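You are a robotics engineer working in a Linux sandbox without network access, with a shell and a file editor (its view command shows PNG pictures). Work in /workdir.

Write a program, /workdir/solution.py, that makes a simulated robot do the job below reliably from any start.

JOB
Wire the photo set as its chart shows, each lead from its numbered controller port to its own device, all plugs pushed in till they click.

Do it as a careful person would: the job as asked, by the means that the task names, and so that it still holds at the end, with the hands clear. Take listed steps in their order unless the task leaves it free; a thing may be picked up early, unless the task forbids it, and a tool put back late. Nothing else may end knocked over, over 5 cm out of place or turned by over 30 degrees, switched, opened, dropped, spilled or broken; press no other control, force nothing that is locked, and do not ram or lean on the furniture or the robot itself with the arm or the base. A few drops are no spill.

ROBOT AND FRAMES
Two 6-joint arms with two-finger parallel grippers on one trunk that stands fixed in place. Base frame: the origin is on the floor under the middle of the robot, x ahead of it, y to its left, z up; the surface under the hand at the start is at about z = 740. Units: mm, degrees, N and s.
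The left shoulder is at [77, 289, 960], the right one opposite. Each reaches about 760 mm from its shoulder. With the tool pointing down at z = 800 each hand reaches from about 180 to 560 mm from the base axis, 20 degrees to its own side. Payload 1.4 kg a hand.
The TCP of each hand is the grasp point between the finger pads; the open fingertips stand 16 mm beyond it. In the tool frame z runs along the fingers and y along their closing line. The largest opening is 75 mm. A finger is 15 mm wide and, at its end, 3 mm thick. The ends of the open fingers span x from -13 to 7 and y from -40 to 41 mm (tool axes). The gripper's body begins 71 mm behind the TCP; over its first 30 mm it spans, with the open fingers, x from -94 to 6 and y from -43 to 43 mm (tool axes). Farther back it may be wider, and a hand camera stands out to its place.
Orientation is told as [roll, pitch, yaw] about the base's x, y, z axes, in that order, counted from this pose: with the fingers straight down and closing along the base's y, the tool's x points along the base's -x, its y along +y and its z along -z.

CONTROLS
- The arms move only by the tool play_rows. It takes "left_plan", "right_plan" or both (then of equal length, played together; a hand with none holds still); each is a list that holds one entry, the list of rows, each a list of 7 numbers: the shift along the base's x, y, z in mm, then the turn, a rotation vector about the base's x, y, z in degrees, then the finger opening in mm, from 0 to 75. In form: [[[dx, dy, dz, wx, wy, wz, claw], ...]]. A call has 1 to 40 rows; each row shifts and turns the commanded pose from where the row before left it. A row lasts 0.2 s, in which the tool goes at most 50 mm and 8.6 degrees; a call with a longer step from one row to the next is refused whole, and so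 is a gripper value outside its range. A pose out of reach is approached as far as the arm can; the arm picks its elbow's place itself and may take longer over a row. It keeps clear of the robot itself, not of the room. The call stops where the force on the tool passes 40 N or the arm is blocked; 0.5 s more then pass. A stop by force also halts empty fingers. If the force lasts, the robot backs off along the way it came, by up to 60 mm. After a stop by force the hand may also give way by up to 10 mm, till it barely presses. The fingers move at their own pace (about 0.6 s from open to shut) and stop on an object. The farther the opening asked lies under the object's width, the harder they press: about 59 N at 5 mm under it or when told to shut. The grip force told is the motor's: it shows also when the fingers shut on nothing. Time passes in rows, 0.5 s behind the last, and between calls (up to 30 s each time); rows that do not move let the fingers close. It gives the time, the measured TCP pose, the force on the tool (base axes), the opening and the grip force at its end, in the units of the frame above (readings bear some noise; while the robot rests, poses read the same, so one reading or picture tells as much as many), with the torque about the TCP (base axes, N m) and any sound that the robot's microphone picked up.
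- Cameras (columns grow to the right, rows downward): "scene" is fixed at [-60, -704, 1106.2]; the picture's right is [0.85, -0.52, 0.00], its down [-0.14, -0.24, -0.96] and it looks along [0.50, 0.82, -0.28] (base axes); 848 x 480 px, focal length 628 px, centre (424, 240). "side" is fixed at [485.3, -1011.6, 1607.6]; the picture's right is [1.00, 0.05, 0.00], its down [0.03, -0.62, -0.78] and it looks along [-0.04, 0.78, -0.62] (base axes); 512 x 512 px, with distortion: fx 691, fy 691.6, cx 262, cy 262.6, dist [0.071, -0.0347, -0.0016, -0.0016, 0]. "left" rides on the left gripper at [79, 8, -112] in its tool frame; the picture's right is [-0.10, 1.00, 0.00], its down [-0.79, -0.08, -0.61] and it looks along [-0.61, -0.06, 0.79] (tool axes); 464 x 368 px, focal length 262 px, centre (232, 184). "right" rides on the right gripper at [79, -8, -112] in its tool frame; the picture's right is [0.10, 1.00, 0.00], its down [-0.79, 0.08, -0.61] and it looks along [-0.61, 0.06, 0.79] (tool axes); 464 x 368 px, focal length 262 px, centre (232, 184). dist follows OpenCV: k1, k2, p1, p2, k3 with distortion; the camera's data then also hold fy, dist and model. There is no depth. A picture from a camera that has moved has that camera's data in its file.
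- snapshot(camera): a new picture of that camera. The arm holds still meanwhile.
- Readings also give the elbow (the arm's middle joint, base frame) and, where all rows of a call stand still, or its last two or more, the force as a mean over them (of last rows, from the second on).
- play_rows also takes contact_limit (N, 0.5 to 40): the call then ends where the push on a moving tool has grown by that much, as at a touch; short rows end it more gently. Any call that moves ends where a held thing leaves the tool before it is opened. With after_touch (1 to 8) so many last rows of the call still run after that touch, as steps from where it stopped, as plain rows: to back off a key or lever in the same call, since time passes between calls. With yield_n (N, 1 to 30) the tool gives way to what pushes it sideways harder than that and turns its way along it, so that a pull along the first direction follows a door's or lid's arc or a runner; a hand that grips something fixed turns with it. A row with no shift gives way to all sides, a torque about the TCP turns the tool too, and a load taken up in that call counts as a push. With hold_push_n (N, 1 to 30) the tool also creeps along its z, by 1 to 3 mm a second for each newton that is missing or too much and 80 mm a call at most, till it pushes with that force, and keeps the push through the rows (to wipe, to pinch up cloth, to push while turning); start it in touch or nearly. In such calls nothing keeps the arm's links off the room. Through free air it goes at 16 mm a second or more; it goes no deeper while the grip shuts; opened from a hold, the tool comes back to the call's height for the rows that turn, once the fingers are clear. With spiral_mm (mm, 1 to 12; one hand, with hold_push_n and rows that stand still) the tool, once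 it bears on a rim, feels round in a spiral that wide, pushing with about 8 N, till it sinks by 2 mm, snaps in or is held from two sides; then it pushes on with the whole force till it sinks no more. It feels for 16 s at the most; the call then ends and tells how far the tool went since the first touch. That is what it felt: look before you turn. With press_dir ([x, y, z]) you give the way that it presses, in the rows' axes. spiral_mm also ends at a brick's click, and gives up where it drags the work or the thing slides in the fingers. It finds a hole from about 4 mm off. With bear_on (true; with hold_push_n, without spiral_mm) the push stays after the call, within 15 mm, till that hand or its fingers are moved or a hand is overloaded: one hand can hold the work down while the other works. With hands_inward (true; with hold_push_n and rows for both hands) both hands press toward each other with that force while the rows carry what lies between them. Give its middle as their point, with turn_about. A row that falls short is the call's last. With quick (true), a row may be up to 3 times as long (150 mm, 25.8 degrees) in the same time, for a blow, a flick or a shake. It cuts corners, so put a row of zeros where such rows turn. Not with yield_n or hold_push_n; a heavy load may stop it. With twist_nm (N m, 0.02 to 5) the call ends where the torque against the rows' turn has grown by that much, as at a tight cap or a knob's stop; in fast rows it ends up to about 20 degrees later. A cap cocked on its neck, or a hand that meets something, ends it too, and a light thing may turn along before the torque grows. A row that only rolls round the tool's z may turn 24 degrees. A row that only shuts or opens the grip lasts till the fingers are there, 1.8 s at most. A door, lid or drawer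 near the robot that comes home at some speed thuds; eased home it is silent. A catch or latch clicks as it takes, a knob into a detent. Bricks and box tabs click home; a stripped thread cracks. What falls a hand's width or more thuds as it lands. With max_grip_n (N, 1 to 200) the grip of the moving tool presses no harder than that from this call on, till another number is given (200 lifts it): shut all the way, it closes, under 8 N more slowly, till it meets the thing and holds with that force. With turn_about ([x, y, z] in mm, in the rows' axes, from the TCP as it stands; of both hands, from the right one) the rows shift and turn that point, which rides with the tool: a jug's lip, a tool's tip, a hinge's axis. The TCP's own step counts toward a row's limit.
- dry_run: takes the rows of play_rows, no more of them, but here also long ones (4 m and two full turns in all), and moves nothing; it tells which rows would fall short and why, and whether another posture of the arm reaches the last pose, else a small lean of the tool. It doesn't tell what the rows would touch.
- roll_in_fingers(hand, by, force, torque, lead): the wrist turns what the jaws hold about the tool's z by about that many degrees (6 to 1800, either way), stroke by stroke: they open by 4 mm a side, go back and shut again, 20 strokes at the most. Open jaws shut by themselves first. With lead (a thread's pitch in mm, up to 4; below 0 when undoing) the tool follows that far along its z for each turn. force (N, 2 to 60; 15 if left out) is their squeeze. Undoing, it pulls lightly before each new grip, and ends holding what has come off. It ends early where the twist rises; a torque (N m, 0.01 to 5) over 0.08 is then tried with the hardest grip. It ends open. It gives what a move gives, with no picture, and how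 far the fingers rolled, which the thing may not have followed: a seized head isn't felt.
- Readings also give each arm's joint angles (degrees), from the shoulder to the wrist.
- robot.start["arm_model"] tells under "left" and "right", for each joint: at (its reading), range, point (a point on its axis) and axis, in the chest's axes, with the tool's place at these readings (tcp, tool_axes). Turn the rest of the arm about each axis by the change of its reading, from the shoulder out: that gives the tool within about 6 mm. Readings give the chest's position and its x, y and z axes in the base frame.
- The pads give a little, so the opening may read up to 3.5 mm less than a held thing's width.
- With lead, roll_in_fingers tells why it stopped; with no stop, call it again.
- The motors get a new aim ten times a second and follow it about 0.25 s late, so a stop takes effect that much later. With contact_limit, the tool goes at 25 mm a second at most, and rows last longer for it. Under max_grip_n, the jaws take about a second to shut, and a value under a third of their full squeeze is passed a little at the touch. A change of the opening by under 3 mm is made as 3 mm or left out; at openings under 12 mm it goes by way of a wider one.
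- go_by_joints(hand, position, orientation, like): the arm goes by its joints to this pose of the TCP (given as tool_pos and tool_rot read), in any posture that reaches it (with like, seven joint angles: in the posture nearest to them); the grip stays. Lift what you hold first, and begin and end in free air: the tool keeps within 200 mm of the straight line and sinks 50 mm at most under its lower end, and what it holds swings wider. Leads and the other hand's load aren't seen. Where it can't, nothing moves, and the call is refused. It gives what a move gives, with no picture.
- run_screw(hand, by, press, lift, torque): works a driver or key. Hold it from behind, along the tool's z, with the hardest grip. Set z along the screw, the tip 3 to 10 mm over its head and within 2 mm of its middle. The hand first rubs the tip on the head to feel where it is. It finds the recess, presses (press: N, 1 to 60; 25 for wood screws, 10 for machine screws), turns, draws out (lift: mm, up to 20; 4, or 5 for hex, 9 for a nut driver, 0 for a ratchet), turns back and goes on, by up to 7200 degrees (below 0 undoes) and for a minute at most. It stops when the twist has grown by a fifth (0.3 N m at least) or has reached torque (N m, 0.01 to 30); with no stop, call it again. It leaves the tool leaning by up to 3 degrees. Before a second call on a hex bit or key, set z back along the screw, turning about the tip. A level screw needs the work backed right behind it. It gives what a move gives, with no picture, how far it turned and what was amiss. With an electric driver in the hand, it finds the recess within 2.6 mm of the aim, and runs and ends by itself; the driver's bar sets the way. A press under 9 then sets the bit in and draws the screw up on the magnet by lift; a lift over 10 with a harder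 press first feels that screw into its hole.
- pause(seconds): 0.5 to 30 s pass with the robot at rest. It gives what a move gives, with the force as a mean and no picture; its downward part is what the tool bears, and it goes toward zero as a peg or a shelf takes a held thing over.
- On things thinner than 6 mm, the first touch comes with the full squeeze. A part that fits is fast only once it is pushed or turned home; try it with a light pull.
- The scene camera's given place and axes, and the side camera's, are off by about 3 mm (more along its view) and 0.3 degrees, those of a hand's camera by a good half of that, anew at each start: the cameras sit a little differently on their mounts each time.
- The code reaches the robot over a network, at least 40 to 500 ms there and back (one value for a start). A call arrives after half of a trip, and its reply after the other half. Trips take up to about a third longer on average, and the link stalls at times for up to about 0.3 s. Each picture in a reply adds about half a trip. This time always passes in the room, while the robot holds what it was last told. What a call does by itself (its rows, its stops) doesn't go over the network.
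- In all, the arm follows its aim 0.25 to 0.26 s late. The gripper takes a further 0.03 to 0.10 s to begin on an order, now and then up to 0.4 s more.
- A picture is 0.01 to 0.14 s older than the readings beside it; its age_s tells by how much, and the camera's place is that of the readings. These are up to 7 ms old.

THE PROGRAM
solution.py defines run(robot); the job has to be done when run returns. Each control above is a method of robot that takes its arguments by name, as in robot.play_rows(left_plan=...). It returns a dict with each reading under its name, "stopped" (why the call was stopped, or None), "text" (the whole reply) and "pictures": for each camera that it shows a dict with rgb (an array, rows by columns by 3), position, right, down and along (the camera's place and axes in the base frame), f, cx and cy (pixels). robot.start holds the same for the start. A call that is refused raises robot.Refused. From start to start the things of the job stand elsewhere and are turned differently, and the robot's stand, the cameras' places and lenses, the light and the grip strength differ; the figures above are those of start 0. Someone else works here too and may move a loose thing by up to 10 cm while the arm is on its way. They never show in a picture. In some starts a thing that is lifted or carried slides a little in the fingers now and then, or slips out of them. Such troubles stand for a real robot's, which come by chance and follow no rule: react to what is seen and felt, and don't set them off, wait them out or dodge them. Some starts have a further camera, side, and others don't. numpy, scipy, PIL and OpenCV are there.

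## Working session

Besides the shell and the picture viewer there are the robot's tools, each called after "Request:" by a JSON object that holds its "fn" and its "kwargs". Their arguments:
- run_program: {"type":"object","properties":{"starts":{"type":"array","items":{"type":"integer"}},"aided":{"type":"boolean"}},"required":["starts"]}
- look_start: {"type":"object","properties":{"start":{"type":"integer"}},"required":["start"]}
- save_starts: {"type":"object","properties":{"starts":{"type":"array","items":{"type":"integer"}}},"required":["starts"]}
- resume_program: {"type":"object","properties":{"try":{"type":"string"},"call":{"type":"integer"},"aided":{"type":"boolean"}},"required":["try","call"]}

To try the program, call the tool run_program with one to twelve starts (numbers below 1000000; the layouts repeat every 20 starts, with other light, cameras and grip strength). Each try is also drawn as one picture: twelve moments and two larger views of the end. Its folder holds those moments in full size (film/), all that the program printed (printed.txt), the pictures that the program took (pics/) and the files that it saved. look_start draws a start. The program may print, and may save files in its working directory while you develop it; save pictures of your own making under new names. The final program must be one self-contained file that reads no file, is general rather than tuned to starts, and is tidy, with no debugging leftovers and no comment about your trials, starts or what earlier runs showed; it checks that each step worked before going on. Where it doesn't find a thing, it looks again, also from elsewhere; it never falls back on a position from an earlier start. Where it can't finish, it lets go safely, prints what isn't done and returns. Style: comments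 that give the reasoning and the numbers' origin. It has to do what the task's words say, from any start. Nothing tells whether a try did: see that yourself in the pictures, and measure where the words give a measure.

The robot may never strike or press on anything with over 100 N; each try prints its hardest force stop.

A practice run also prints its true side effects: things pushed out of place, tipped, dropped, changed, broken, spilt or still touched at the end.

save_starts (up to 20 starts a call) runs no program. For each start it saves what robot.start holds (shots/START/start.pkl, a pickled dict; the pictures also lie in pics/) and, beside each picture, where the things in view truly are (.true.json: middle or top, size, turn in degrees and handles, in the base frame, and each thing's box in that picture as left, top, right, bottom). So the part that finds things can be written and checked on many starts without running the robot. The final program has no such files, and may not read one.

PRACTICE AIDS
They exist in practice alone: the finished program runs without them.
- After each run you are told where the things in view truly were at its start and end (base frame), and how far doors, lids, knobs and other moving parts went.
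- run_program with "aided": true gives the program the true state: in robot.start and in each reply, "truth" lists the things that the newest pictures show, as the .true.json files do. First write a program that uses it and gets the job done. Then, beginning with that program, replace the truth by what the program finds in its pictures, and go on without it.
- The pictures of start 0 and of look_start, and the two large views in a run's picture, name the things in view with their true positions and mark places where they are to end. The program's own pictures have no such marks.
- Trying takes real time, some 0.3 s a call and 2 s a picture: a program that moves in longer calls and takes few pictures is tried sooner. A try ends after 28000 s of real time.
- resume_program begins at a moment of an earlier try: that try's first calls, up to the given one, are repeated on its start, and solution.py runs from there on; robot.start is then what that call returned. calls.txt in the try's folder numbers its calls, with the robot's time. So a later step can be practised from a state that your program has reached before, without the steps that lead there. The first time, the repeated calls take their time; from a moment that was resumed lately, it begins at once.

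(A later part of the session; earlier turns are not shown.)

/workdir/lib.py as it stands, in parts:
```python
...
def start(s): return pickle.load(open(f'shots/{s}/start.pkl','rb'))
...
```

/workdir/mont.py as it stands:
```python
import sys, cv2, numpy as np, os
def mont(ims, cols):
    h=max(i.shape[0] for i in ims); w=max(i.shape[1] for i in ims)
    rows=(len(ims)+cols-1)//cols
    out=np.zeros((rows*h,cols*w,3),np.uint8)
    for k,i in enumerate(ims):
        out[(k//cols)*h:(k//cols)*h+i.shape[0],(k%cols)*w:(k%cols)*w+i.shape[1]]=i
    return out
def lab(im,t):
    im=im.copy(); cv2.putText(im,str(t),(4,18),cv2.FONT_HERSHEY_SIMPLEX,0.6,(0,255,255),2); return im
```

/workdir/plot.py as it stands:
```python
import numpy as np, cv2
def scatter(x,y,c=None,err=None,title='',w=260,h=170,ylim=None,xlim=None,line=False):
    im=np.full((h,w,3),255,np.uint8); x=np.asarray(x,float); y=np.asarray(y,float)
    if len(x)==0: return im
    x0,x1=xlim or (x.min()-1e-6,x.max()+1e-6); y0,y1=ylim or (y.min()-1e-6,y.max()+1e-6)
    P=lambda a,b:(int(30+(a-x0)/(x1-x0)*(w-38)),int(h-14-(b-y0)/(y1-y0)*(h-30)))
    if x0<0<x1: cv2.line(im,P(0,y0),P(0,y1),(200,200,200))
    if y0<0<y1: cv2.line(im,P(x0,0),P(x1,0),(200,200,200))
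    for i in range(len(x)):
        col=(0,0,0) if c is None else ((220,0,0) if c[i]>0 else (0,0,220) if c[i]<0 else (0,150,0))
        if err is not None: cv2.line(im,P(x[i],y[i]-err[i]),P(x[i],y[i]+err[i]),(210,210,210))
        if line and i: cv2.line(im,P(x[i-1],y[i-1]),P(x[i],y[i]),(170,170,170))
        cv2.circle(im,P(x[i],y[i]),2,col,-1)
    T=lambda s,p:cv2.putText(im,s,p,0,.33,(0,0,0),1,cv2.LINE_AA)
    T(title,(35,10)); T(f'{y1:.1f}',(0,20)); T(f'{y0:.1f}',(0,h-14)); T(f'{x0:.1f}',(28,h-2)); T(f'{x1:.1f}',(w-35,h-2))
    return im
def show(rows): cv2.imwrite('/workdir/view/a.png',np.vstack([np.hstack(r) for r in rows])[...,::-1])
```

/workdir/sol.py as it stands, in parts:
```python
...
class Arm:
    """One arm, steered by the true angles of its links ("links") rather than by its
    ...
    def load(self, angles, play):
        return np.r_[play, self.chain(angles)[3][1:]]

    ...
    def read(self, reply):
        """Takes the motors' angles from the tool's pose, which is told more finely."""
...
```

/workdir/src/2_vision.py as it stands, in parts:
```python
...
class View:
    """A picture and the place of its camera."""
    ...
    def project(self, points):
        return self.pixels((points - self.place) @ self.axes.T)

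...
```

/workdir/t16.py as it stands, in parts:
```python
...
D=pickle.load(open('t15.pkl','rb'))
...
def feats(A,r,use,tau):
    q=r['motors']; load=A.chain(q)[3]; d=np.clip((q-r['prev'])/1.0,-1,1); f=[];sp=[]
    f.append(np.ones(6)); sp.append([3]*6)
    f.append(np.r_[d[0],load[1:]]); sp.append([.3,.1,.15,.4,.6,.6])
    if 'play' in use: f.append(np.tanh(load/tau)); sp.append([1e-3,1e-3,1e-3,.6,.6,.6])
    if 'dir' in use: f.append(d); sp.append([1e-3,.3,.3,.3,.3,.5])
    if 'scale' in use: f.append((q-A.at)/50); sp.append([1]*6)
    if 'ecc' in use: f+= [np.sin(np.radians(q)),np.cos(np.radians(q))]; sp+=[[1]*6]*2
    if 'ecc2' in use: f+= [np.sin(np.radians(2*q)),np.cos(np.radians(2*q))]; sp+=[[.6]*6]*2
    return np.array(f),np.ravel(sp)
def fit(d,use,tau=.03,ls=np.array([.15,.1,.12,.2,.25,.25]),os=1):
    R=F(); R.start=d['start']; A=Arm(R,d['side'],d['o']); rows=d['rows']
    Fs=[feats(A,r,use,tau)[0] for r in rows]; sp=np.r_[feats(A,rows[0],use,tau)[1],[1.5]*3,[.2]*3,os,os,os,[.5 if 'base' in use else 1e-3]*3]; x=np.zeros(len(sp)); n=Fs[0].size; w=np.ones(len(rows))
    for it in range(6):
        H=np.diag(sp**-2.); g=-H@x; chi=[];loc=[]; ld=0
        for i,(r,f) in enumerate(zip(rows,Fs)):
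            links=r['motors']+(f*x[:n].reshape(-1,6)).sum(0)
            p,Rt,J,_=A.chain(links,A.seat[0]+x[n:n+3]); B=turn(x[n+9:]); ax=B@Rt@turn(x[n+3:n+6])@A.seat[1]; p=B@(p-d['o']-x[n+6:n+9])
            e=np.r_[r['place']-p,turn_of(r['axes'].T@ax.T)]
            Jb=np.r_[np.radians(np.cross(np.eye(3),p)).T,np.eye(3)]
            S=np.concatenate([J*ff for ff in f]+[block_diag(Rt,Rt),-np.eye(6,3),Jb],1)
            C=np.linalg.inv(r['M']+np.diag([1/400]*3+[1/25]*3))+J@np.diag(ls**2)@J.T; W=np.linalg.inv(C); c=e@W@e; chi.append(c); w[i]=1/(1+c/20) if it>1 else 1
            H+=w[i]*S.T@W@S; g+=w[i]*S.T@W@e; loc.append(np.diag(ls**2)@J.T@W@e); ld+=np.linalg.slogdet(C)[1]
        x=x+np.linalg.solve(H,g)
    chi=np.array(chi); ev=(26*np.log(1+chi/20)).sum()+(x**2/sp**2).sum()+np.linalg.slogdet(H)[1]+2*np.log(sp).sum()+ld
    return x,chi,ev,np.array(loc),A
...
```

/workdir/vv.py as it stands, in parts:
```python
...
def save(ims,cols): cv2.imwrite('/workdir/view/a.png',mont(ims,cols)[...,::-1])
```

```bash
cd /workdir; sed -i 's/,os=1):/,os=1,ss=(1.5,.2)):/; s/\[1.5\]\*3,\[.2\]\*3,os/[ss[0]]*3,[ss[1]]*3,os/' t16.py; cat > t17.py <<'EOF'
from t16 import *
keys=[k for k in D if len(D[k]['rows'])>12]
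np.set_printoptions(precision=2,suppress=True,linewidth=200)
base=None
for use,kw in (('base play dir',dict(os=6)),('base play dir',dict(os=6,ss=(6,.2))),('base play dir',dict(os=6,ss=(6,2))),('base play dir',dict(os=2,ss=(6,2))),('play dir',dict(os=2,ss=(6,2))),('play dir',dict(os=6,ss=(6,2))),('base',dict(os=6,ss=(6,2)))):
    res=[fit(D[k],use.split(),tau=.15,**kw) for k in keys]; ev=np.array([r[2] for r in res]); base=ev if base is None else base
    print(f'{use:20}',kw,(ev-base).round(),int((ev-base).sum()),'chi',np.array([np.median(r[1]) for r in res]))
for k in keys:
    x,chi,ev,loc,A=fit(D[k],'base play dir'.split(),os=6,tau=.15,ss=(6,2)); print(k,'zero',x[:6],'sag',x[6:12],'\n  play',x[15:18],'dir',x[19:24],'seat',x[24:30],'org',x[30:33],'base',x[33:],'loc',loc.std(0))
print(A.points,A.axes,A.tcp,A.at)
EOF
python t17.py
```

```text
base play dir        {'os': 6} [0. 0. 0. 0. 0. 0.] 0 chi [1.39 1.75 4.74 4.44 2.32 1.67]
base play dir        {'os': 6, 'ss': (6, 0.2)} [ 6. -0.  6. -0.  5.  4.] 20 chi [1.32 1.6  4.74 4.25 2.31 1.69]
base play dir        {'os': 6, 'ss': (6, 2)} [15.  7. 13.  2. 13. 12.] 61 chi [1.35 1.59 5.02 4.03 2.33 1.74]
base play dir        {'os': 2, 'ss': (6, 2)} [23.  5. 13. 30. 19. 10.] 99 chi [1.53 1.67 5.18 4.16 2.3  1.75]
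play dir             {'os': 2, 'ss': (6, 2)} [40. 21. 39. 43. 56. 27.] 225 chi [2.25 2.36 6.11 4.42 3.21 3.07]
play dir             {'os': 6, 'ss': (6, 2)} [43. 23. 34.  8. 56. 30.] 194 chi [2.19 2.42 5.81 4.42 3.2  3.03]
base                 {'os': 6, 'ss': (6, 2)} [ 6. -5. 75. 71. 21.  4.] 171 chi [1.73 1.7  6.7  7.96 2.84 2.19]
start6right zero [ 0.01  0.1   0.17 -0.34  0.23  1.  ] sag [-0.11  0.05  0.05  0.47 -0.13  0.04] 
  play [0.08 0.13 0.24] dir [-0.03 -0.   -0.02 -0.14 -0.09] seat [ 1.74  0.93 -1.11 -0.15  0.07  0.19] org [-5.12 -0.59 -7.41] base [ 0.02 -0.86  0.12] loc [0.07 0.04 0.03 0.08 0.12 0.12]
start6left zero [-0.63 -0.06 -0.44 -0.43 -1.54  2.01] sag [-0.13  0.05  0.05  0.43 -0.03 -0.02] 
  play [ 0.1   0.07 -0.1 ] dir [-0.04 -0.01 -0.08 -0.12 -0.07] seat [ 0.84 -1.11 -5.08 -0.27 -0.14 -0.62] org [ 0.52 -3.29 -2.36] base [ 0.21 -0.75 -0.15] loc [0.06 0.04 0.04 0.07 0.05 0.08]
start0right zero [ 0.25 -0.52 -0.03 -3.81  0.73 -0.8 ] sag [-0.06  0.08  0.11  0.33 -0.4   0.08] 
  play [1.33 0.29 0.5 ] dir [-0.02  0.08  0.02 -0.31 -0.37] seat [-1.76 -1.13  0.43 -0.19 -0.33 -0.06] org [ 4.17 -0.03 -4.14] base [-0.14 -0.81 -0.14] loc [0.14 0.08 0.09 0.19 0.2  0.29]
start0left zero [-0.95  0.48 -0.02  4.72 -0.79 -1.01] sag [-0.1  -0.03  0.02  0.39  0.21  0.  ] 
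  play [0.16 0.87 0.03] dir [ 0.04  0.19 -0.26 -0.17 -0.5 ] seat [ 0.    2.88  5.93 -0.2  -0.69 -0.23] org [-16.72   4.67  -1.68] base [ 0.51 -0.26 -0.37] loc [0.1  0.05 0.09 0.24 0.15 0.2 ]
start1right zero [ 0.41  0.19  0.08 -0.55  1.03 -2.52] sag [-0.09  0.03  0.05  0.55  0.06  0.01] 
  play [0.34 0.4  0.08] dir [-0.02  0.01 -0.11 -0.06 -0.19] seat [-0.23 -2.2   2.88 -0.05 -0.24 -0.59] org [-3.61 -3.63 -6.57] base [-0.03 -0.93 -0.03] loc [0.08 0.03 0.03 0.08 0.12 0.12]
start1left zero [-0.56 -0.22  0.49 -1.03 -1.11  1.32] sag [-0.09  0.04  0.05  0.41 -0.16 -0.02] 
  play [ 0.02  0.17 -0.13] dir [-0.04 -0.03 -0.17 -0.1  -0.09] seat [-1.91 -0.3  -3.1   0.09 -0.03 -0.54] org [-0.31 -1.77 -3.91] base [ 0.17 -0.73 -0.09] loc [0.08 0.04 0.04 0.08 0.12 0.09]
[[  60.   299.9  919.1]
 [  74.3  286.   960. ]
 [ 127.8  234.1 1213.3]
 [ 308.9   58.5 1217.5]
 [ 337.6   30.6 1143.8]
 [ 309.2   57.6 1108.2]] [[ 0.    0.   -1.  ]
 [ 0.7   0.72  0.  ]
 [ 0.7   0.72  0.  ]
 [ 0.7   0.72  0.  ]
 [ 0.72 -0.7   0.01]
 [ 0.    0.01  1.  ]] [264.7  56.5 977.4] [44.12 16.4  86.39 76.8  89.3  43.3 ]
```

```bash
cd /workdir; python - <<'EOF'
s=open('t16.py').read()
s=s.replace("    if 'scale' in use","    if 'uni' in use: f[1][0]=0; f.append(np.clip(-d+load/tau,-1,1)); sp.append([.3,1e-3,1e-3,.6,.6,.6])\n    if 'uni2' in use: f[1][0]=0; f.append(np.tanh(-d*1.2+load/tau)); sp.append([.3,1e-3,1e-3,.6,.6,.6])\n    if 'scale' in use")
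open('t16.py','w').write(s)
EOF
cat > t17.py <<'EOF'
from t16 import *
keys=[k for k in D if len(D[k]['rows'])>12]
np.set_printoptions(precision=2,suppress=True,linewidth=200)
base=None
for use,tau in [('base play dir',.15)]+[(u,t) for u in('base uni','base uni2') for t in(.015,.03,.06,.12,.25)]:
    res=[fit(D[k],use.split(),tau=tau,os=6) for k in keys]; ev=np.array([r[2] for r in res]); base=ev if base is None else base
    print(f'{use:20}',tau,(ev-base).round(),int((ev-base).sum()),'chi',np.array([np.median(r[1]) for r in res]))
for k in keys:
    x,chi,ev,loc,A=fit(D[k],'base uni2'.split(),os=6,tau=.06); print(k,'zero',x[:6],'sag',x[7:12],'\n  play',x[12:18],'seat',x[18:24],'org',x[24:27],'base',x[27:],'loc',loc.std(0))
EOF
python t17.py
```

```text
base play dir        0.15 [0. 0. 0. 0. 0. 0.] 0 chi [1.39 1.75 4.74 4.44 2.32 1.67]
base uni             0.015 [-7. -6. 33. 26. -3. -4.] 38 chi [1.62 2.06 5.95 5.78 2.56 2.25]
base uni             0.03 [-9. -8. 20. 27. -6. -5.] 20 chi [1.58 1.95 5.37 5.67 2.39 2.22]
base uni             0.06 [-9. -7. -1. 27. -2. -4.] 3 chi [1.48 1.91 4.88 5.62 2.28 2.18]
base uni             0.12 [-10.  -7.  -9.  26.  -7.  -4.] -11 chi [1.47 1.88 5.25 5.22 2.35 1.97]
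base uni             0.25 [-11.  -7.  -3.   7.  -8.  -4.] -26 chi [1.45 1.9  5.53 4.84 2.33 1.89]
base uni2            0.015 [-9. -7. 29. 26. -4. -5.] 29 chi [1.57 2.03 6.13 5.68 2.56 2.24]
base uni2            0.03 [-10.  -8.  14.  27.  -6.  -6.] 11 chi [1.55 1.93 4.9  5.62 2.35 2.21]
base uni2            0.06 [-10.  -8.  -5.  27.  -4.  -5.] -4 chi [1.5  1.9  4.9  5.56 2.34 2.05]
base uni2            0.12 [-11.  -8. -11.  17.  -7.  -5.] -25 chi [1.44 1.87 4.89 4.61 2.35 1.94]
base uni2            0.25 [-12.  -7.   2.   5.  -8.  -5.] -25 chi [1.44 1.93 5.81 4.69 2.39 1.87]
start6right zero [-0.    0.15  0.18 -0.3   0.23  1.2 ] sag [ 0.05  0.04  0.51 -0.13  0.08] 
  play [0.12 0.   0.   0.03 0.19 0.11] seat [ 1.69  0.42 -1.04 -0.14  0.08 -0.01] org [-5.21 -0.67 -7.59] base [ 0.02 -0.89  0.12] loc [0.07 0.05 0.04 0.08 0.12 0.13]
start6left zero [-0.68  0.12 -0.22 -0.64 -1.41  2.56] sag [ 0.03  0.03  0.54 -0.06 -0.02] 
  play [ 0.13  0.   -0.    0.04  0.2   0.07] seat [ 1.    0.07 -2.95 -0.13 -0.17 -0.01] org [ 1.32 -3.48 -4.42] base [ 0.24 -0.67 -0.13] loc [0.06 0.04 0.04 0.08 0.06 0.09]
start0right zero [ 0.23 -0.44  0.25 -3.29  0.7  -0.89] sag [ 0.07  0.06  0.32 -0.43  0.06] 
  play [ 0.06 -0.    0.    0.68  0.41  0.42] seat [-1.45 -0.79  0.02 -0.12 -0.18  0.03] org [ 3.57  0.1  -4.38] base [-0.17 -0.9  -0.11] loc [0.15 0.08 0.09 0.2  0.22 0.29]
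start0left zero [-0.82  0.26  0.37  4.46 -0.33 -0.55] sag [-0.01 -0.06  0.62  0.38  0.01] 
  play [0.18 0.   0.   0.36 0.27 0.65] seat [ 0.22  1.24  1.9   0.07 -0.13 -0.04] org [-18.85   3.57  -0.06] base [ 0.4  -0.59 -0.52] loc [0.1  0.05 0.12 0.33 0.18 0.24]
start1right zero [ 0.42  0.13  0.09 -0.34  1.12 -3.09] sag [0.04 0.02 0.58 0.48 0.01] 
  play [0.11 0.   0.   0.22 0.15 0.25] seat [-0.55 -0.8   1.46 -0.1  -0.14  0.02] org [-3.91 -3.66 -5.25] base [-0.01 -1.03 -0.01] loc [0.08 0.03 0.04 0.09 0.12 0.13]
start1left zero [-0.62  0.06  0.69 -1.4  -1.12  1.78] sag [ 0.02  0.01  0.49 -0.07 -0.04] 
  play [0.11 0.   0.   0.14 0.2  0.1 ] seat [-1.41  0.67 -1.7   0.08 -0.04 -0.04] org [ 0.12 -1.95 -5.88] base [ 0.2  -0.72 -0.09] loc [0.08 0.04 0.05 0.1  0.11 0.1 ]
```

```bash
cd /workdir; grep -n -E "STOPPED|NO WAY|REFUSED|RESULT" runs/013_start*/out.txt | cut -c1-200; sed -n '/212\/123/,/264\/150/p' runs/013_start1/out.txt | cut -c1-170
```

```text
runs/013_start0/out.txt:78:96/58 RESULT white timer True
runs/013_start0/out.txt:118:157/88 RESULT white port 5 True
runs/013_start0/out.txt:147:195/110 RESULT green camera True
runs/013_start0/out.txt:200:260/147 RESULT green port 4 True
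runs/013_start0/out.txt:235:311/173 RESULT blue main light True
runs/013_start0/out.txt:298:390/216 RESULT blue port 3 True
runs/013_start0/out.txt:368:495/270 RESULT yellow turntable False
runs/013_start1/out.txt:26:39/23 STOPPED stopped in row 17 (right hand): the arm was blocked; the commanded pose is now the measured one
runs/013_start1/out.txt:35:50/28 STOPPED stopped in row 5 (right hand): the arm was blocked (forearm on something outside); the commanded pose is now the measured one
runs/013_start1/out.txt:44:61/33 STOPPED stopped in row 5 (right hand): the arm was blocked (forearm on something outside); the commanded pose is now the measured one
runs/013_start1/out.txt:50:71/37 STOPPED stopped in row 19 (right hand): the arm was blocked; the commanded pose is now the measured one
runs/013_start1/out.txt:56:80/41 STOPPED stopped in row 19 (right hand): the arm was blocked; the commanded pose is now the measured one
runs/013_start1/out.txt:58:81/42   NO WAY [ -72.7 -249.7   59.2   89.6   -1.1   31.8] [-130.    87.5  150.     0.     0.     0. ]
runs/013_start1/out.txt:115:140/79 STOPPED stopped in row 6 (right hand): the force on the tool passed its limit at 40 N (the readings are from after the stop); the commanded pose is now the measured 
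runs/013_start1/out.txt:117:144/82 RESULT green camera False
runs/013_start1/out.txt:118:145/83   NO WAY [ -55.1 -260.1   39.6    4.1   -1.    59.9] [-130.    87.7  150.     0.     0.     0. ]
runs/013_start1/out.txt:163:203/116 RESULT green port 4 True
runs/013_start1/out.txt:188:240/138 STOPPED stopped in row 1 (right hand): the force on the tool passed its limit at 52 N (the readings are from after the stop); the commanded pose is now the measured
runs/013_start1/out.txt:233:319/180 STOPPED stopped in row 1 (right hand): the force on the tool passed its limit at 64 N (the readings are from after the stop); the commanded pose is now the measured
runs/013_start1/out.txt:282:385/222 RESULT yellow turntable True
runs/013_start1/out.txt:314:424/246 RESULT yellow port 1 True
runs/013_start1/out.txt:355:471/274 RESULT red back light True
runs/013_start1/out.txt:388:518/300 RESULT red port 2 True
runs/013_start6/out.txt:70:87/53 RESULT white timer True
runs/013_start6/out.txt:104:134/79 RESULT white port 5 True
runs/013_start6/out.txt:191:219/135 RESULT green camera False
runs/013_start6/out.txt:225:259/162 RESULT green camera True
runs/013_start6/out.txt:263:313/190 RESULT green port 4 True
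runs/013_start6/out.txt:273:326/198 STOPPED stopped in row 1 (right hand): the force on the tool passed its limit at 40 N (the readings are from after the stop); the commanded pose is now the measured
runs/013_start6/out.txt:278:331/201 STOPPED stopped in row 13 (right hand): the arm was blocked; the commanded pose is now the measured one
runs/013_start6/out.txt:281:334/204 RESULT blue main light False
runs/013_start6/out.txt:320:389/232 RESULT blue main light True
runs/013_start6/out.txt:355:443/257 STOPPED stopped in row 11 (right hand): the force on the tool passed its limit at 40 N (the readings are from after the stop); the commanded pose is now the measure
runs/013_start6/out.txt:357:447/260 RESULT blue port 3 False
runs/013_start6/out.txt:420:525/311 RESULT yellow turntable True
runs/013_start6/out.txt:450:570/335 RESULT yellow port 1 True
runs/013_start6/out.txt:488:618/362 RESULT red back light True
runs/013_start6/out.txt:517:660/385 RESULT red port 2 True
212/123 #34   look [85.5 92. ] rings 0 shift [-1.5 -2.4 -1.5 -0.2  0.2 -0.6]
212/123   close blue [-217.9  -81.3    5.8] 78.0 0.6 [-216.5  -82.     6.    77.     0. ]
214/124   move right [-217.9  -81.3   10.8   78.     0.    35. ] miss [-2.  -0.3  0.1  0.9 -0.3  0.2] 
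216/125   move right [-217.9  -81.3    4.8   78.     0.    35. ] miss [-2.  -1.2  0.6 -0.8  0.4 -0.3] 
221/126 GRIP blue 22.0 [-219.6  -82.     5.2   77.     0.6   34.7]
225/129   move right [-224.2 -101.    35.5   77.     1.    35. ] miss [ 1.7  0.7  1.4  0.4 -0.5  0.3] 
229/130   travel right [-240.   -80.4  150.     0.     0.     0. ] 0 miss [ 0.9  0.1 -0.4  0.4 -0.1 -0.3]
229/131 #35   look [166.4 174. ] rings 0 shift [ 0.7 -0.5  0.1  0.1 -0.2  0.2]
229/131   found blue [-213.7  -78.4    5.8] 82.5 0.63 [-213.5  -78.     6.    83.     0. ]
232/132   travel right [-225. -330.  195.    0.    0.    3.] 0 miss [-2.1  3.1 -2.  -1.4  0.2 -1. ]
232/133 #36   look [130.1 138. ] rings 0 shift [ 0.2 -0.8  0.  -0.4 -0.1  0.1]
232/133   found blue [-227.2  -81.5    5.8] 82.83 0.66 [-226.5  -81.     6.    82.     0. ]
236/134   travel right [-213.7  -78.4   40.8   82.5    0.    35. ] 0 miss [-1.5 -4.4 -3.1 -0.5  0.3 -0.7]
236/135 #37   look [ 86.4 100. ] rings 0 shift [-1.3 -2.1 -1.4 -0.2  0.2 -0.5]
236/135   close blue [-213.4  -76.4    5.8] 85.33 0.53 [-213.5  -78.     6.    83.     0. ]
237/136   move right [-213.4  -76.4   10.8   85.3    0.    35. ] miss [-1.2 -0.2  6.   0.1  0.6  0.3] 
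239/137   move right [-213.4  -76.4    4.8   85.3    0.    35. ] miss [-1.4 -0.7 10.2 -1.4  1.2  0.3] 
240/138 STOPPED stopped in row 1 (right hand): the force on the tool passed its limit at 52 N (the readings are from after the stop); the commanded pose is now the measur
240/138 GRIP blue 12.9 [-214.2  -73.2   17.9   83.7    1.5   36.5]
244/141   move right [-215.3  -94.7   46.1   83.5    1.5   36.5] miss [-3.7 -1.8 -3.   0.3  0.4 -0.9] 
248/142   travel right [-240.   -81.5  150.     0.     0.     0. ] 0 miss [-3.6 -3.2 -2.4 -0.4  0.7 -1.1]
248/143 #38   look [148.6 156. ] rings 0 shift [ 0.  -0.7  0.   0.1 -0.2  0.1]
248/143   found blue [-213.6  -77.1    5.8] 83.83 0.63 [-212.5  -77.     6.    84.     0. ]
250/144   travel right [-225. -330.  195.    0.    0.    3.] 0 miss [-6.  -2.1 -3.5 -1.5  0.7 -1.7]
250/145 #39   look [125.5 133. ] rings 0 shift [ 0.4 -0.7  0.1 -0.4 -0.1  0.1]
250/145   found blue [-226.8  -79.1    5.8] 83.33 0.7 [-226.5  -79.     6.    82.     0. ]
255/146   travel right [-213.6  -77.1   40.8   83.8    0.    35. ] 0 miss [-0.7 -3.2 -2.4 -0.4  0.  -1. ]
255/147 #40   look [91.7 99. ] rings 0 shift [-0.8 -1.7 -1.1 -0.2  0.2 -0.4]
255/147   close blue [-213.4  -75.2    5.8] 86.0 0.53 [-212.5  -77.     6.    84.     0. ]
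256/148   move right [-213.4  -75.2   10.8   86.     0.    35. ] miss [-5.  -3.8 -3.3  0.6  0.4 -0.6] 
258/149   move right [-213.4  -75.2    4.8   86.     0.    35. ] miss [-3.9 -2.6  1.1 -1.1  1.5 -0.8] 
264/150 GRIP blue 22.0 [-216.3  -77.8    6.    84.6    1.6   34.2]
```

```bash
cd /workdir; cat > pv.py <<'EOF'
"""pv.py run k k k ... : montage of logged pictures"""
import sys,pickle,glob,cv2,numpy as np
from mont import mont
L=pickle.load(open(glob.glob(f'/workdir/runs/{sys.argv[1]}/log.pkl')[0],'rb'))['log']; ims=[]
for k in sys.argv[2:]:
    im=np.ascontiguousarray(L[int(k)]['pic']['rgb']).copy(); im=cv2.resize(im,(464,368)) if im.shape[0]!=368 else im; cv2.putText(im,k,(4,14),0,.5,(255,0,255),1); ims.append(im)
cv2.imwrite('/workdir/view/a.png',mont(ims,min(3,len(ims)))[...,::-1])
EOF
python pv.py 013_start1 33 34 37 5 7 9; tail -30 runs/013_start1/printed.txt | cut -c1-200
```

```text
(no output)
```

View /workdir/view/a.png

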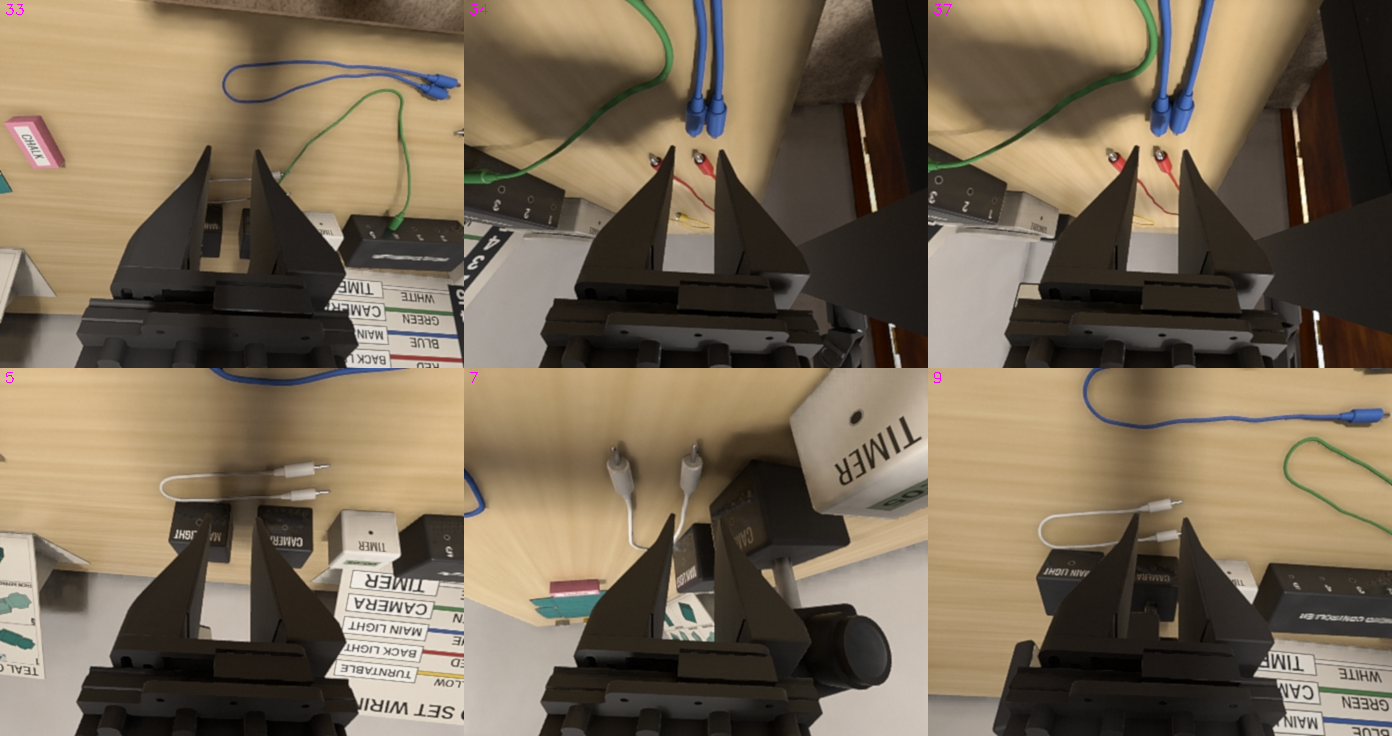

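```bash
cd /workdir; for s in 0 1 6; do echo S$s; grep -E "TOUCH|PUSH|RESULT|CAUGHT|STOPPED" runs/013_start$s/out.txt | cut -d' ' -f2- | cut -c1-110 | sed 's/  */ /g; s/PUSH/P/' | awk '/^TOUCH/{printf "\n"} {printf "%s | ", $0}' ; done | cut -c1-900
```

```text
S0

TOUCH timer -5.0 [ 5.2 -1.6 13. ] | 
TOUCH timer -5.0 [ 3.4 -2.8 12. ] | CAUGHT  | P 6 [11.9 -0.2 -0.6] [-0.2 -0.1 0.3] [4.1, 4.6, -2.1] | P 12 [15.5 -0.9 -1.3] [-0.3 -0.6 0.9] [-1.8, 5.1, -3.4] | P 17 [18.4 -1.2 0.1] [-1.2 -0.4 1.4] [-5.8, 5.3, -6.2] | P 21 [21.4 -0.4 1.3] [-1. -0.1 2.1] [-8.5, 5.1, -7.8] | P 24 [24. -1.2 2. ] [-1.4 -0.3 2.7] snap [-8.0, 5.5, -7.0] | RESULT white timer True | 
TOUCH port 5 0.0 [ 8.8 -5.3 17.9] | CAUGHT  | P 6 [14.6 0.1 -4.7] [-0.8 -1.1 -0.4] [-2.2, 5.1, -1.7] | P 12 [16.2 -0.4 -4.1] [-1.1 -0.8 -0.2] [-4.0, 5.8, -4.0] | P 17 [17.7 -1. -2.9] [-1.6 -1.1 -0.1] [-6.6, 8.1, -4.2] | P 21 [19.3 -1.5 -0.3] [-1.6 -1.2 -0.1] [-13.3, 7.2, -3.2] | P 24 [23.1 -1.8 5.5] [-2.1 -0.9 1.2] [-13.3, 8.1, -2.9] | P 27 [29.9 -2.1 8.9] [-2. -0.6 2.3] snap [-10.8, 8.6, -5.8] | RESULT white port 5 True | 
TOUCH camera -30.0 [ 3.7 -2.1 12.9] | CAUGHT  | P 6 [ 7.9 -3. -7. ] [ 0.1 -0.3 -0. ] [-3.7, 2.6, 3.7] | P 12 [17.2 0.2 -2.6] [-0. 0.7 1.2] snap [-5.2, 1.9, 2.6] | RESULT green camera True | 
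TOUCH port 4 0.0 [-3.6 -2.5 7.8] | 
TOUCH port 4 0.0 [-6.5 -2.5 8.3] | CAUGHT  | P 6 [ 3.9 -0.1 2.5] [-0.4 0.5 0.1] [3.4, 8.5, -1.1] | P 12 [ 8. -0.6 3.4] [-0.7 0.5 1. ] [1.7, 10.5, -3.5] | P 17 [11.8 -1. 4.4] [-1.3 0.6 1.6] snap [-1.4, 9.8, -4.3] | RESULT green port 4 True | 
TOUCH main light 40.0 [-4.2 -4. 9.1] | CAUGHT  | P 6 [-1. -5.4 2.7] [-0.3 -0.6 0.1] [-6.4, 2.4, 4.1] | P 12 [ 0.6 -5.2 3. ] [-0.3 -1.5 0.2] [-10.1, 2.8, 2.8] | P 17 [ 2.3 -5. 2.9] [ 0.1 -2.1 0.8] [-17.9, 6.2, 0.9] | P 21 [ 6.5 -4.7 2.5] [ 0.8 -3.1 1.6] snap [-17.2, 6.3, 0.2] | RESULT blue main light True | 
TOUCH port 3 0.0 [-3.9 -5.1 8.5] | 
TOUCH port 3 0.0 [-9. -5.7 6.9] | CAUGHT  | P 6 [-4.2 0. 6.4] [0. 0.5 0.1] [2.9, 9.3, -0.9] | P 12 [-1.9 -0.4 7. ] [-0.8 0.7 0.3] [0.4, 12.0, -0.2] | P 17 [ 0.2 -0.7 7.3] [-1.1 0.6 0.8] [-1.0, 12.3, -1.8] | P 21 [ 2.2 -1.2 7.5] [-1.5 0.8 1.1] [-4.7, 13.3, -2.6] | P 24 [ 6.1 -1.4 7. ] [-1.9 1.1 1.6] snap [-6.4, 13.1, -3.6] | RESULT blue port 3 True | 
TOUCH turntable 0.0 [-2.9 -7.2 8.1] | CAUGHT  | P 6 [-0.7 5.9 9.4] [ 0.9 -0.4 -1.2] [-3.0, 0.5, 2.5] | P 12 [11.9 10.5 22.9] [ 2.4 -0.5 1.7] [-6.6, -0.2, 2.1] | P 17 [13.1 12.1 23.9] [ 2.5 -0.4 1.8] [-11.8, 1.9, 3.9] | P 21 [14.6 13.5 24.6] [ 3.1 -0.1 2.2] [-15.6, 1.6, 4.0] | P 24 [15.2 15.4 26.5] [ 3.3 -0.1 2.5] [-17.7, 2.2, 1.9] | P 27 [101.7 13.8 172.2] [ 6.2 -10.5 29.1] [1.2, -0.3, 4.1] | P 27 [102.8 15.2 172.3] [ 6.2 -10.7 29.3] [2.2, -0.1, 4.0] | P 27 [ 99.2 16. 167. ] [ 6.4 -10.4 28.7] [2.0, 0.4, 2.5] | RESULT yellow turntable False | S1
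STOPPED stopped in row 17 (right hand): the arm was blocked; the commanded pose is now the measured one | STOPPED stopped in row 5 (right hand): the arm was blocked (forearm on something outside); the commanded pose  | STOPPED stopped in row 5 (right hand): the arm was blocked (forearm on something outside); the commanded pose  | STOPPED stopped in row 19 (right hand): the arm was blocked; the commanded pose is now the measured one | STOPPED stopped in row 19 (right hand): the arm was blocked; the commanded pose is now the measured one | 
TOUCH camera 0.0 [-10.2 -3.7 0.9] | 
TOUCH camera 0.0 [-8.8 -3.7 0.5] | CAUGHT  | P 6 [ -6.2 -1.5 -12.1] [ 0.4 -1. -0.4] [-7.6, 1.4, 8.2] | STOPPED stopped in row 6 (right hand): the force on the tool passed its limit at 40 N (the readings are from a | RESULT green camera False | 
TOUCH port 4 0.0 [-0.8 -1.8 10.6] | CAUGHT  | P 6 [8. 0.3 2. ] [-0.5 -0.6 0.5] [3.0, 7.5, -1.0] | P 12 [10.9 0.2 1.4] [-0.5 -0.3 0.9] [-1.7, 6.5, -5.4] | P 17 [13.7 -0.2 1.8] [-0.9 -0.5 1.2] [-3.5, 7.5, -5.6] | P 21 [16.7 -0.7 2.5] [-1. -0.3 1.8] snap [-5.9, 8.8, -7.1] | RESULT green port 4 True | STOPPED stopped in row 1 (right hand): the force on the tool passed its limit at 52 N (the readings are from a | STOPPED stopped in row 1 (right hand): the force on the tool passed its limit at 64 N (the readings are from a | 
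TOUCH turntable 0.0 [-2.2 -5. 8.3] | CAUGHT  | P 6 [ 3.2 -0.7 2.8] [ 0.9 -0.3 -0.9] [1.2, -0.4, -1.1] | P 12 [ 7.7 -0.3 3.8] [ 1.2 -0.6 -0.1] snap [-0.2, -0.1, -5.6] | RESULT yellow turntable True | 
TOUCH port 1 0.0 [-8.1 -3. 6.3] | CAUGHT  | P 6 [-2.6 1. 6.9] [ 0.7 -0.9 -0.2] [0.8, -2.0, -1.3] | P 12 [2.4 2.3 7. ] [ 0.9 -0.9 0.4] snap [-3.9, -3.0, -3.3] | RESULT yellow port 1 True | 
TOUCH back light -40.0 [-0.1 -4.2 9.2] | CAUGHT  | P 6 [7.6 1.6 2.6] [-0.5 0.1 0.5] [-0.2, 6.7, -2.0] | P 12 [10.8 1.4 2.7] [-0.6 0.6 0.5] snap [-2.5, 6.6, -2.7] | RESULT red back light True | 
TOUCH port 2 0.0 [-3.8 -4. 7.5] | CAUGHT  | P 6 [ 0.7 -0.1 4.7] [ 0.8 -0.6 -0.8] [1.8, -7.1, 0.1] | P 12 [3.4 0.9 5.2] [ 0.9 -0.6 -0.1] [0.3, -7.3, -0.9] | P 17 [7.6 1.9 5.7] [ 1.2 -1.2 0.9] snap [-8.8, -2.2, -4.6] | RESULT red port 2 True | S6

TOUCH timer -5.0 [ 1.5 -2.5 11.2] | 
TOUCH timer -5.0 [ 6.3 -3.1 14.6] | CAUGHT  | P 6 [12.6 -3.3 -1.5] [-2.8 0.2 -0.3] [5.1, 6.4, -3.6] | P 12 [17. -1.4 -3.4] [-0.3 0.1 0.2] [4.2, 6.6, -5.6] | P 17 [21.7 -1.7 -2.7] [-0.6 0. 0.8] snap [2.8, 5.3, -8.3] | RESULT white timer True | 
TOUCH port 5 0.0 [ 1.9 -5.1 11.9] | CAUGHT  | P 6 [ 7.8 -1.3 3.6] [-0.3 -0.5 -0.3] [4.0, 7.9, -1.4] | P 12 [12.5 -1.7 2.1] [-1. -0.6 0.3] [0.8, 8.2, -2.6] | P 17 [14.9 -2.3 1.9] [-0.8 -0.5 0.9] [-2.1, 9.8, -5.6] | P 21 [16.9 -2.8 2. ] [-1. -0.3 1.1] [-4.7, 8.5, -6.3] | P 24 [19.9 -3.2 2.8] [-1.1 -0.2 2. ] snap [-10.4, 8.0, -8.4] | RESULT white port 5 True | 
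TOUCH camera -25.0 [-3.9 -3.7 4.2] | 
TOUCH camera -25.0 [-4.8 -4.7 4.3] | 
TOUCH camera 0.0 [-6.6 -0.7 0.8] | RESULT green camera False | 
TOUCH camera -40.0 [-6.7 -4.5 0.3] | CAUGHT  | P 6 [-1.4 -3.2 -4.3] [-0.3 -0.7 0.2] [-9.3, 5.7, 6.7] | P 12 [7.5 0.2 0.1] [0. 0.7 1.2] snap [-9.1, 4.2, 5.4] | RESULT green camera True | 
TOUCH port 4 0.0 [-2.6 -5. 8.5] | CAUGHT  | P 6 [5.7 0.1 2.1] [-0. -0.5 -0.1] [5.6, 8.0, -2.8] | P 12 [ 8.6 -1.1 2.9] [-0.3 -0.6 0.2] [1.5, 10.2, -2.3] | P 17 [10.7 -1.6 3.2] [-0.7 -0.5 0.5] [-2.9, 9.2, -5.9] | P 21 [14.4 -2.1 4.4] [-0.9 -0.3 1.3] snap [-3.1, 11.2, -6.8] | RESULT green port 4 True | STOPPED stopped in row 1 (right hand): the force on the tool passed its limit at 40 N (the readings are from a | STOPPED stopped in row 13 (right hand): the arm was blocked; the commanded pose is now the measured one | RESULT blue main light False | 
TOUCH main light 40.0 [-0.1 -5. 10.2] | CAUGHT  | P 6 [ 4.1 -0.9 1.1] [-0.7 -0.2 -0.3] [-9.3, 2.5, 4.5] | P 12 [ 5.8 -0.7 1.9] [ 0. -0.9 0.5] [-16.2, 4.9, 4.1] | P 17 [ 8.2 -0.6 2.5] [ 0.1 -1.4 0.8] [-14.4, 3.6, 1.7] | P 21 [11.5 0.3 2.1] [ 1.3 -1.9 1.5] snap [-16.5, 2.6, 0.9] | RESULT blue main light True | 
TOUCH port 3 0.0 [-0.1 -4.6 10.8] | CAUGHT  | P 6 [ 4.1 -0.4 4.6] [-0.6 -0.2 -0.6] [4.7, 7.8, 0.4] | P 12 [ 6.6 -1.9 5.3] [-1.1 -0.5 0.4] [4.5, 11.1, 0.6] | P 17 [ 8.3 -2.7 5.9] [-1.6 -0.8 0.5] [-4.0, 9.0, -3.4] | P 21 [ 9.7 -3.1 6.2] [-1.7 -0.6 0.8] [-1.2, 12.6, -1.3] | P 24 [11. -4. 6.4] [-2.1 -0.6 0.9] [-3.6, 12.4, -3.0] | STOPPED stopped in row 11 (right hand): the force on the tool passed its limit at 40 N (the readings are from  | RESULT blue port 3 False | 
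TOUCH turntable 0.0 [-1.7 -6.6 9.1] | CAUGHT  | P 6 [ 3.9 -0.2 3.3] [ 0.9 -0.4 -0.4] [2.9, -1.3, -0.3] | P 12 [6.6 0.6 4.5] [ 0.9 -0.4 -0.2] [-1.6, -2.0, -2.9] | P 17 [10.4 1. 5.1] [ 1. -0.5 0.5] snap [-1.3, -2.0, -6.5] | RESULT yellow turntable True | 
TOUCH port 1 0.0 [-6.6 -1.7 8.4] | CAUGHT  | P 6 [-2.7 -0.1 6.7] [-0.2 -0.4 -0.8] [-1.7, -1.3, -1.6] | P 12 [-0.2 0.9 7.2] [-0.1 -0.1 -0.5] [-0.4, -5.9, -0.9] | P 17 [1.9 1.8 7.7] [ 0. 0.1 -0.3] [-6.6, -4.3, -2.3] | P 21 [5.8 2.5 7.3] [0.3 0.1 0.8] snap [-12.4, -2.1, -4.3] | RESULT yellow port 1 True | 
TOUCH back light -40.0 [-1.7 -2.5 7.2] | CAUGHT  | P 6 [3.7 1.7 3.1] [ 0.4 -0.4 -0.4] [1.6, 6.1, -1.8] | P 12 [5.9 2. 3.5] [ 0.2 0.1 -0.3] [-0.2, 6.1, -3.1] | P 17 [9.7 2.2 3.6] [0.2 0.8 0. ] snap [-1.8, 6.7, -4.9] | RESULT red back light True | 
TOUCH port 2 0.0 [-3.8 -1.7 9. ] | CAUGHT  | P 6 [1.9 0.5 5.8] [ 0.8 0.3 -0.5] [6.0, -7.6, 0.8] | P 12 [4.6 1.6 6.3] [ 0.9 0.1 -0. ] [-3.9, -2.5, -2.6] | P 17 [9.4 2.5 5.9] [ 1.7 -0.3 1.1] snap [-5.4, -3.3, -5.2] | RESULT red port 2 True | 
```

```bash
cd /workdir; python - <<'EOF'
import pickle,numpy as np
np.set_printoptions(precision=1,suppress=True,linewidth=200)
D=pickle.load(open('runs/013_start6/log.pkl','rb')); L=D['log']
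for e in L:
    if 250<e['n']<285:
        print(e['n'],e['cam'],[(t['centre'],t['yaw'],t['tilt']) for t in e['truth'] if t['name']=='blue plug'], e['read'].get('heard'))
print(D['start']['arm_model']['left']['range']); print(D['start']['arm_model']['right']['range'])
print(L[-1]['read'].keys()); print(L[-1]['truth'][0])
EOF
sed -n '/397\/237/,/447\/260/p' runs/013_start6/out.txt | cut -c1-150
```

```text
251 right [([520.0, -30.0, 774.0], -90.0, 79), ([526.0, -385.0, 770.0], -90.0, 89)] None
263 right [([522.0, -32.0, 770.0], -86.0, 90), ([526.0, -385.0, 770.0], -90.0, 90)] None
265 right [([522.0, -32.0, 770.0], -86.0, 90), ([526.0, -385.0, 770.0], -90.0, 90)] None
267 right [([522.0, -32.0, 770.0], -86.0, 90), ([526.0, -385.0, 770.0], -90.0, 90)] None
269 right [([522.0, -32.0, 770.0], -86.0, 90), ([526.0, -385.0, 770.0], -90.0, 90)] None
271 right [([522.0, -32.0, 770.0], -86.0, 90), ([526.0, -385.0, 770.0], -90.0, 90)] None
273 right [([522.0, -32.0, 770.0], -86.0, 90), ([526.0, -385.0, 770.0], -90.0, 90)] None
276 left [([522.0, -32.0, 770.0], -86.0, 90), ([526.0, -385.0, 770.0], -90.0, 90)] None
278 left [([522.0, -32.0, 770.0], -86.0, 90), ([526.0, -385.0, 770.0], -90.0, 90)] None
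280 left [([522.0, -32.0, 770.0], -86.0, 90), ([526.0, -385.0, 770.0], -90.0, 90)] None
282 left [([522.0, -32.0, 770.0], -86.0, 90), ([526.0, -385.0, 770.0], -90.0, 90)] None
[[-148.0, 173.0], [-88.0, 118.0], [0.0, 0.0], [2.0, 175.0], [-88.0, 88.0], [2.0, 178.0], [-118.0, 118.0]]
[[-148.0, 173.0], [-88.0, 118.0], [0.0, 0.0], [2.0, 175.0], [-88.0, 88.0], [2.0, 178.0], [-118.0, 118.0]]
dict_keys(['stopped', 't', 'left_tool_pos', 'left_tool_rot', 'left_contact_force', 'left_moment', 'left_finger_gap', 'left_grip_force', 'left_joint angles', 'left_elbow', 'right_tool_pos', 'right_tool_rot', 'right_contact_force', 'right_moment', 'right_finger_gap', 'right_grip_force', 'right_joint angles', 'right_elbow', "left joints allow a turn about the tool's z of", 'chest position', 'chest axes', 'stops so far'])
{'name': 'yellow lead', 'centre': [437.0, 109.0, 757.0], 'corners': [[394.0, 87.0, 746.0], [506.0, 50.0, 772.0], [506.0, 169.0, 771.0], [393.0, 133.0, 744.0]], 'top_z': 772.0}
397/237 #44   look [121.3 146. ] rings 0 shift [ 0.1  0.5  0.1  0.2 -0.1  0.1]
397/237   close blue [-204.1 -252.5    5.8] 88.33 0.85 [-205.5 -252.     6.    87.     0. ]
399/238   move right [-204.1 -252.5   10.8   88.3    0.    35. ] miss [-3.3 -1.5 -3.1  0.   0.5 -0.4] 
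400/239   move right [-204.1 -252.5    4.8   88.3    0.    35. ] miss [ 0.6 -2.3  1.5 -0.   0.2 -0.3] 
401/240 GRIP blue 11.1 [-202.  -254.9    6.3   88.2   -0.    34.7]
403/241   move right [-202.  -254.9   51.3   88.2   -0.    34.7] miss [ 0.7 -0.2  2.1  0.  -0.3 -0.1] 
403/242 #45   look [150. 179.] rings 0 shift [-0.5  0.1 -0.  -0.2  0.2  0.1]
403/242   held blue [-2.6  0.   5.3] 32.18 0.8 [-0.3  0.3  3.4 -0.   0.  34.7]
407/243   travel right [-62.   -4.   52.5   0.    0.   32.2] 0 miss [-1.  -1.   0.5  0.1 -0.1 -0.1]
407/244 #46   look [151.4 180. ] rings 2 shift [ 0.2 -0.4 -0.1  0.1 -0.1  0. ]
407/244   held blue [0.5 0.  3. ] 23.18 0.83 [ 0.6 -0.3  1.4  0.1 -2.  32. ]
409/245   move right [-40.8  -4.   41.2  -0.    0.   23.2] miss [-0.9  0.8  1.8  0.4  0.4  0.3] 
410/246   move right [-27.8  -4.   40.2  -0.    0.   23.2] miss [-2.7 -0.7 -0.4  0.4 -0.3 -0.6] 
411/247   move right [-21.8  -4.   40.2  -0.    0.   23.2] miss [-1.1 -0.5  3.  -0.1 -0.3 -0.5] 
411/247 TOUCH port 3 0.0 [-0.1 -4.6 10.8]
413/248   move right [-21.9  -4.   20.2  -0.    0.   23.2] miss [-1.1 -0.3  2.7 -0.2 -0.3 -0.4] 
413/248 SWEEP -4.0 -12 [-0.2 -4.4 -9.5]
415/249   move right [-21.9  -2.7  44.2  -0.    0.   23.2] miss [-0.4 -1.7 -7.4 -0.2 -0.5 -0.8] 
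415/249 SWEEP -2.7 12 [ 0.4 -4.5  4.3]
417/250   move right [-21.9  -1.4  20.2  -0.    0.   23.2] miss [ 1.7 -0.2 13.3 -0.3 -0.  -0.1] 
417/250 SWEEP -1.4 -12 [ 2.5 -1.7  1.3]
417/251 #47   look [120.2 144. ] rings 2 shift [-0.2  1.7  1.1  0.2  0.1  0.1]
417/251   held blue [ 1.4  0.  -0.4] 22.18 0.85 [  1.4  -0.2   0.4  -0.  -11.   23.2]
417/251 CAUGHT 
422/252 PUSH 6 [ 4.1 -0.4  4.6] [-0.6 -0.2 -0.6]  [4.7, 7.8, 0.4]
426/253 PUSH 12 [ 6.6 -1.9  5.3] [-1.1 -0.5  0.4]  [4.5, 11.1, 0.6]
431/254 PUSH 17 [ 8.3 -2.7  5.9] [-1.6 -0.8  0.5]  [-4.0, 9.0, -3.4]
436/255 PUSH 21 [ 9.7 -3.1  6.2] [-1.7 -0.6  0.8]  [-1.2, 12.6, -1.3]
440/256 PUSH 24 [11.  -4.   6.4] [-2.1 -0.6  0.9]  [-3.6, 12.4, -3.0]
443/257 STOPPED stopped in row 11 (right hand): the force on the tool passed its limit at 40 N (the readings are from after the stop); the commanded p
447/260   move right [-24.9   1.2  67.6  -3.6  -0.3  22. ] miss [ 4.4 -8.1 -2.8 -1.9 -0.2  1.2] 
```

```bash
cd /workdir; cat > t18.py <<'EOF'
from vv import *
class F: pass
ims=[]
for s,cam in ((0,'scene'),(0,'side'),(5,'scene'),(7,'scene')):
    st=pickle.load(open(f'shots/{s}/start.pkl','rb')); R=F(); R.start=st
    if cam not in st['pictures']: continue
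    v=View(st['pictures'][cam]); k=3; im=cv2.resize(st['pictures'][cam]['rgb'],None,fx=k,fy=k,interpolation=cv2.INTER_CUBIC); im=(255*(im/255.)**.6).astype(np.uint8)
    A=Arm(R,'right',np.zeros(3)); P=np.r_[A.points,[A.tcp]]
    for j,p in enumerate(P):
        u=(v.project(p)+.5)*k; r=v.focal[0]/np.linalg.norm(p-v.place)*k
        cv2.circle(im,tuple(u.astype(int)),3,(255,0,0),-1)
        if 2<j<6: cv2.circle(im,tuple(u.astype(int)),int(45*r),(255,0,255),1)
        if j<6: cv2.line(im,tuple(((v.project(p-60*A.axes[j])+.5)*k).astype(int)),tuple(((v.project(p+60*A.axes[j])+.5)*k).astype(int)),(0,255,0),1)
    c=((v.project(P[4])+.5)*k).astype(int); x0=np.clip(c[0]-400,0,im.shape[1]-640); y0=np.clip(c[1]-200,0,im.shape[0]-560); ims.append(im[y0:y0+560,x0:x0+640])
save(ims[:2],2)
EOF
python t18.py
```

```text
(no output)
```

View /workdir/view/a.png

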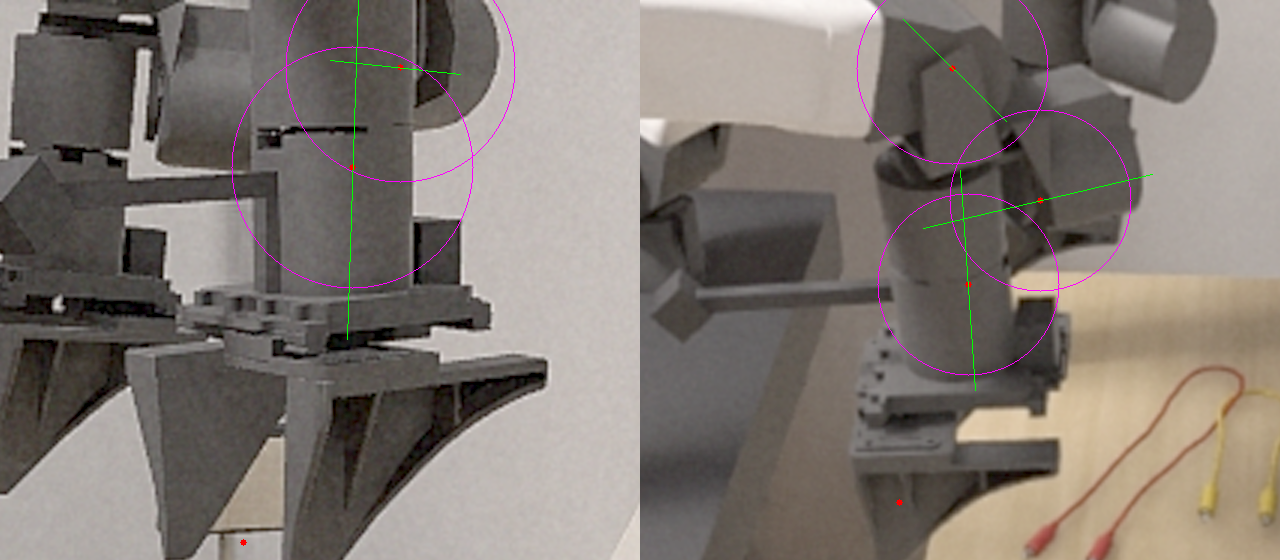

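```bash
cd /workdir; python - <<'EOF'
import pickle,cv2,numpy as np,json,glob
from mont import mont
ims=[]
for s in (2,9):
    st=pickle.load(open(f'shots/{s}/start.pkl','rb')); P=st['pictures']
    ims.append(np.hstack([cv2.resize(P['scene']['rgb'],(650,368)),P['left']['rgb'],P['right']['rgb']]))
cv2.imwrite('view/a.png',np.vstack(ims)[...,::-1])
for s in range(20):
    T={}
    for f in glob.glob(f'shots/{s}/pics/*.true.json'):
        j=json.load(open(f)); j=j if isinstance(j,list) else j.get('things',j)
        for t in j: T[t['name']]=t
    if s==0: print(list(T)); 
    c=[t for n,t in T.items() if 'chart' in n][0]; o=[t for n,t in T.items() if 'controller' in n][0]
    if s==0: print(c,o)
    print(s,np.array(c['centre'])-o['centre'],c.get('yaw'),c.get('tilt'),end=' | ')
import PIL; print(PIL.__version__)
from PIL import ImageFont; print(ImageFont.load_default(20))
EOF
```

```text
['yellow lead', 'yellow plug', 'red lead', 'red plug', 'blue lead', 'blue plug', 'green lead', 'green plug', 'white lead', 'white plug']Traceback (most recent call last):
  File "<stdin>", line 14, in <module>
IndexError: list index out of range
```

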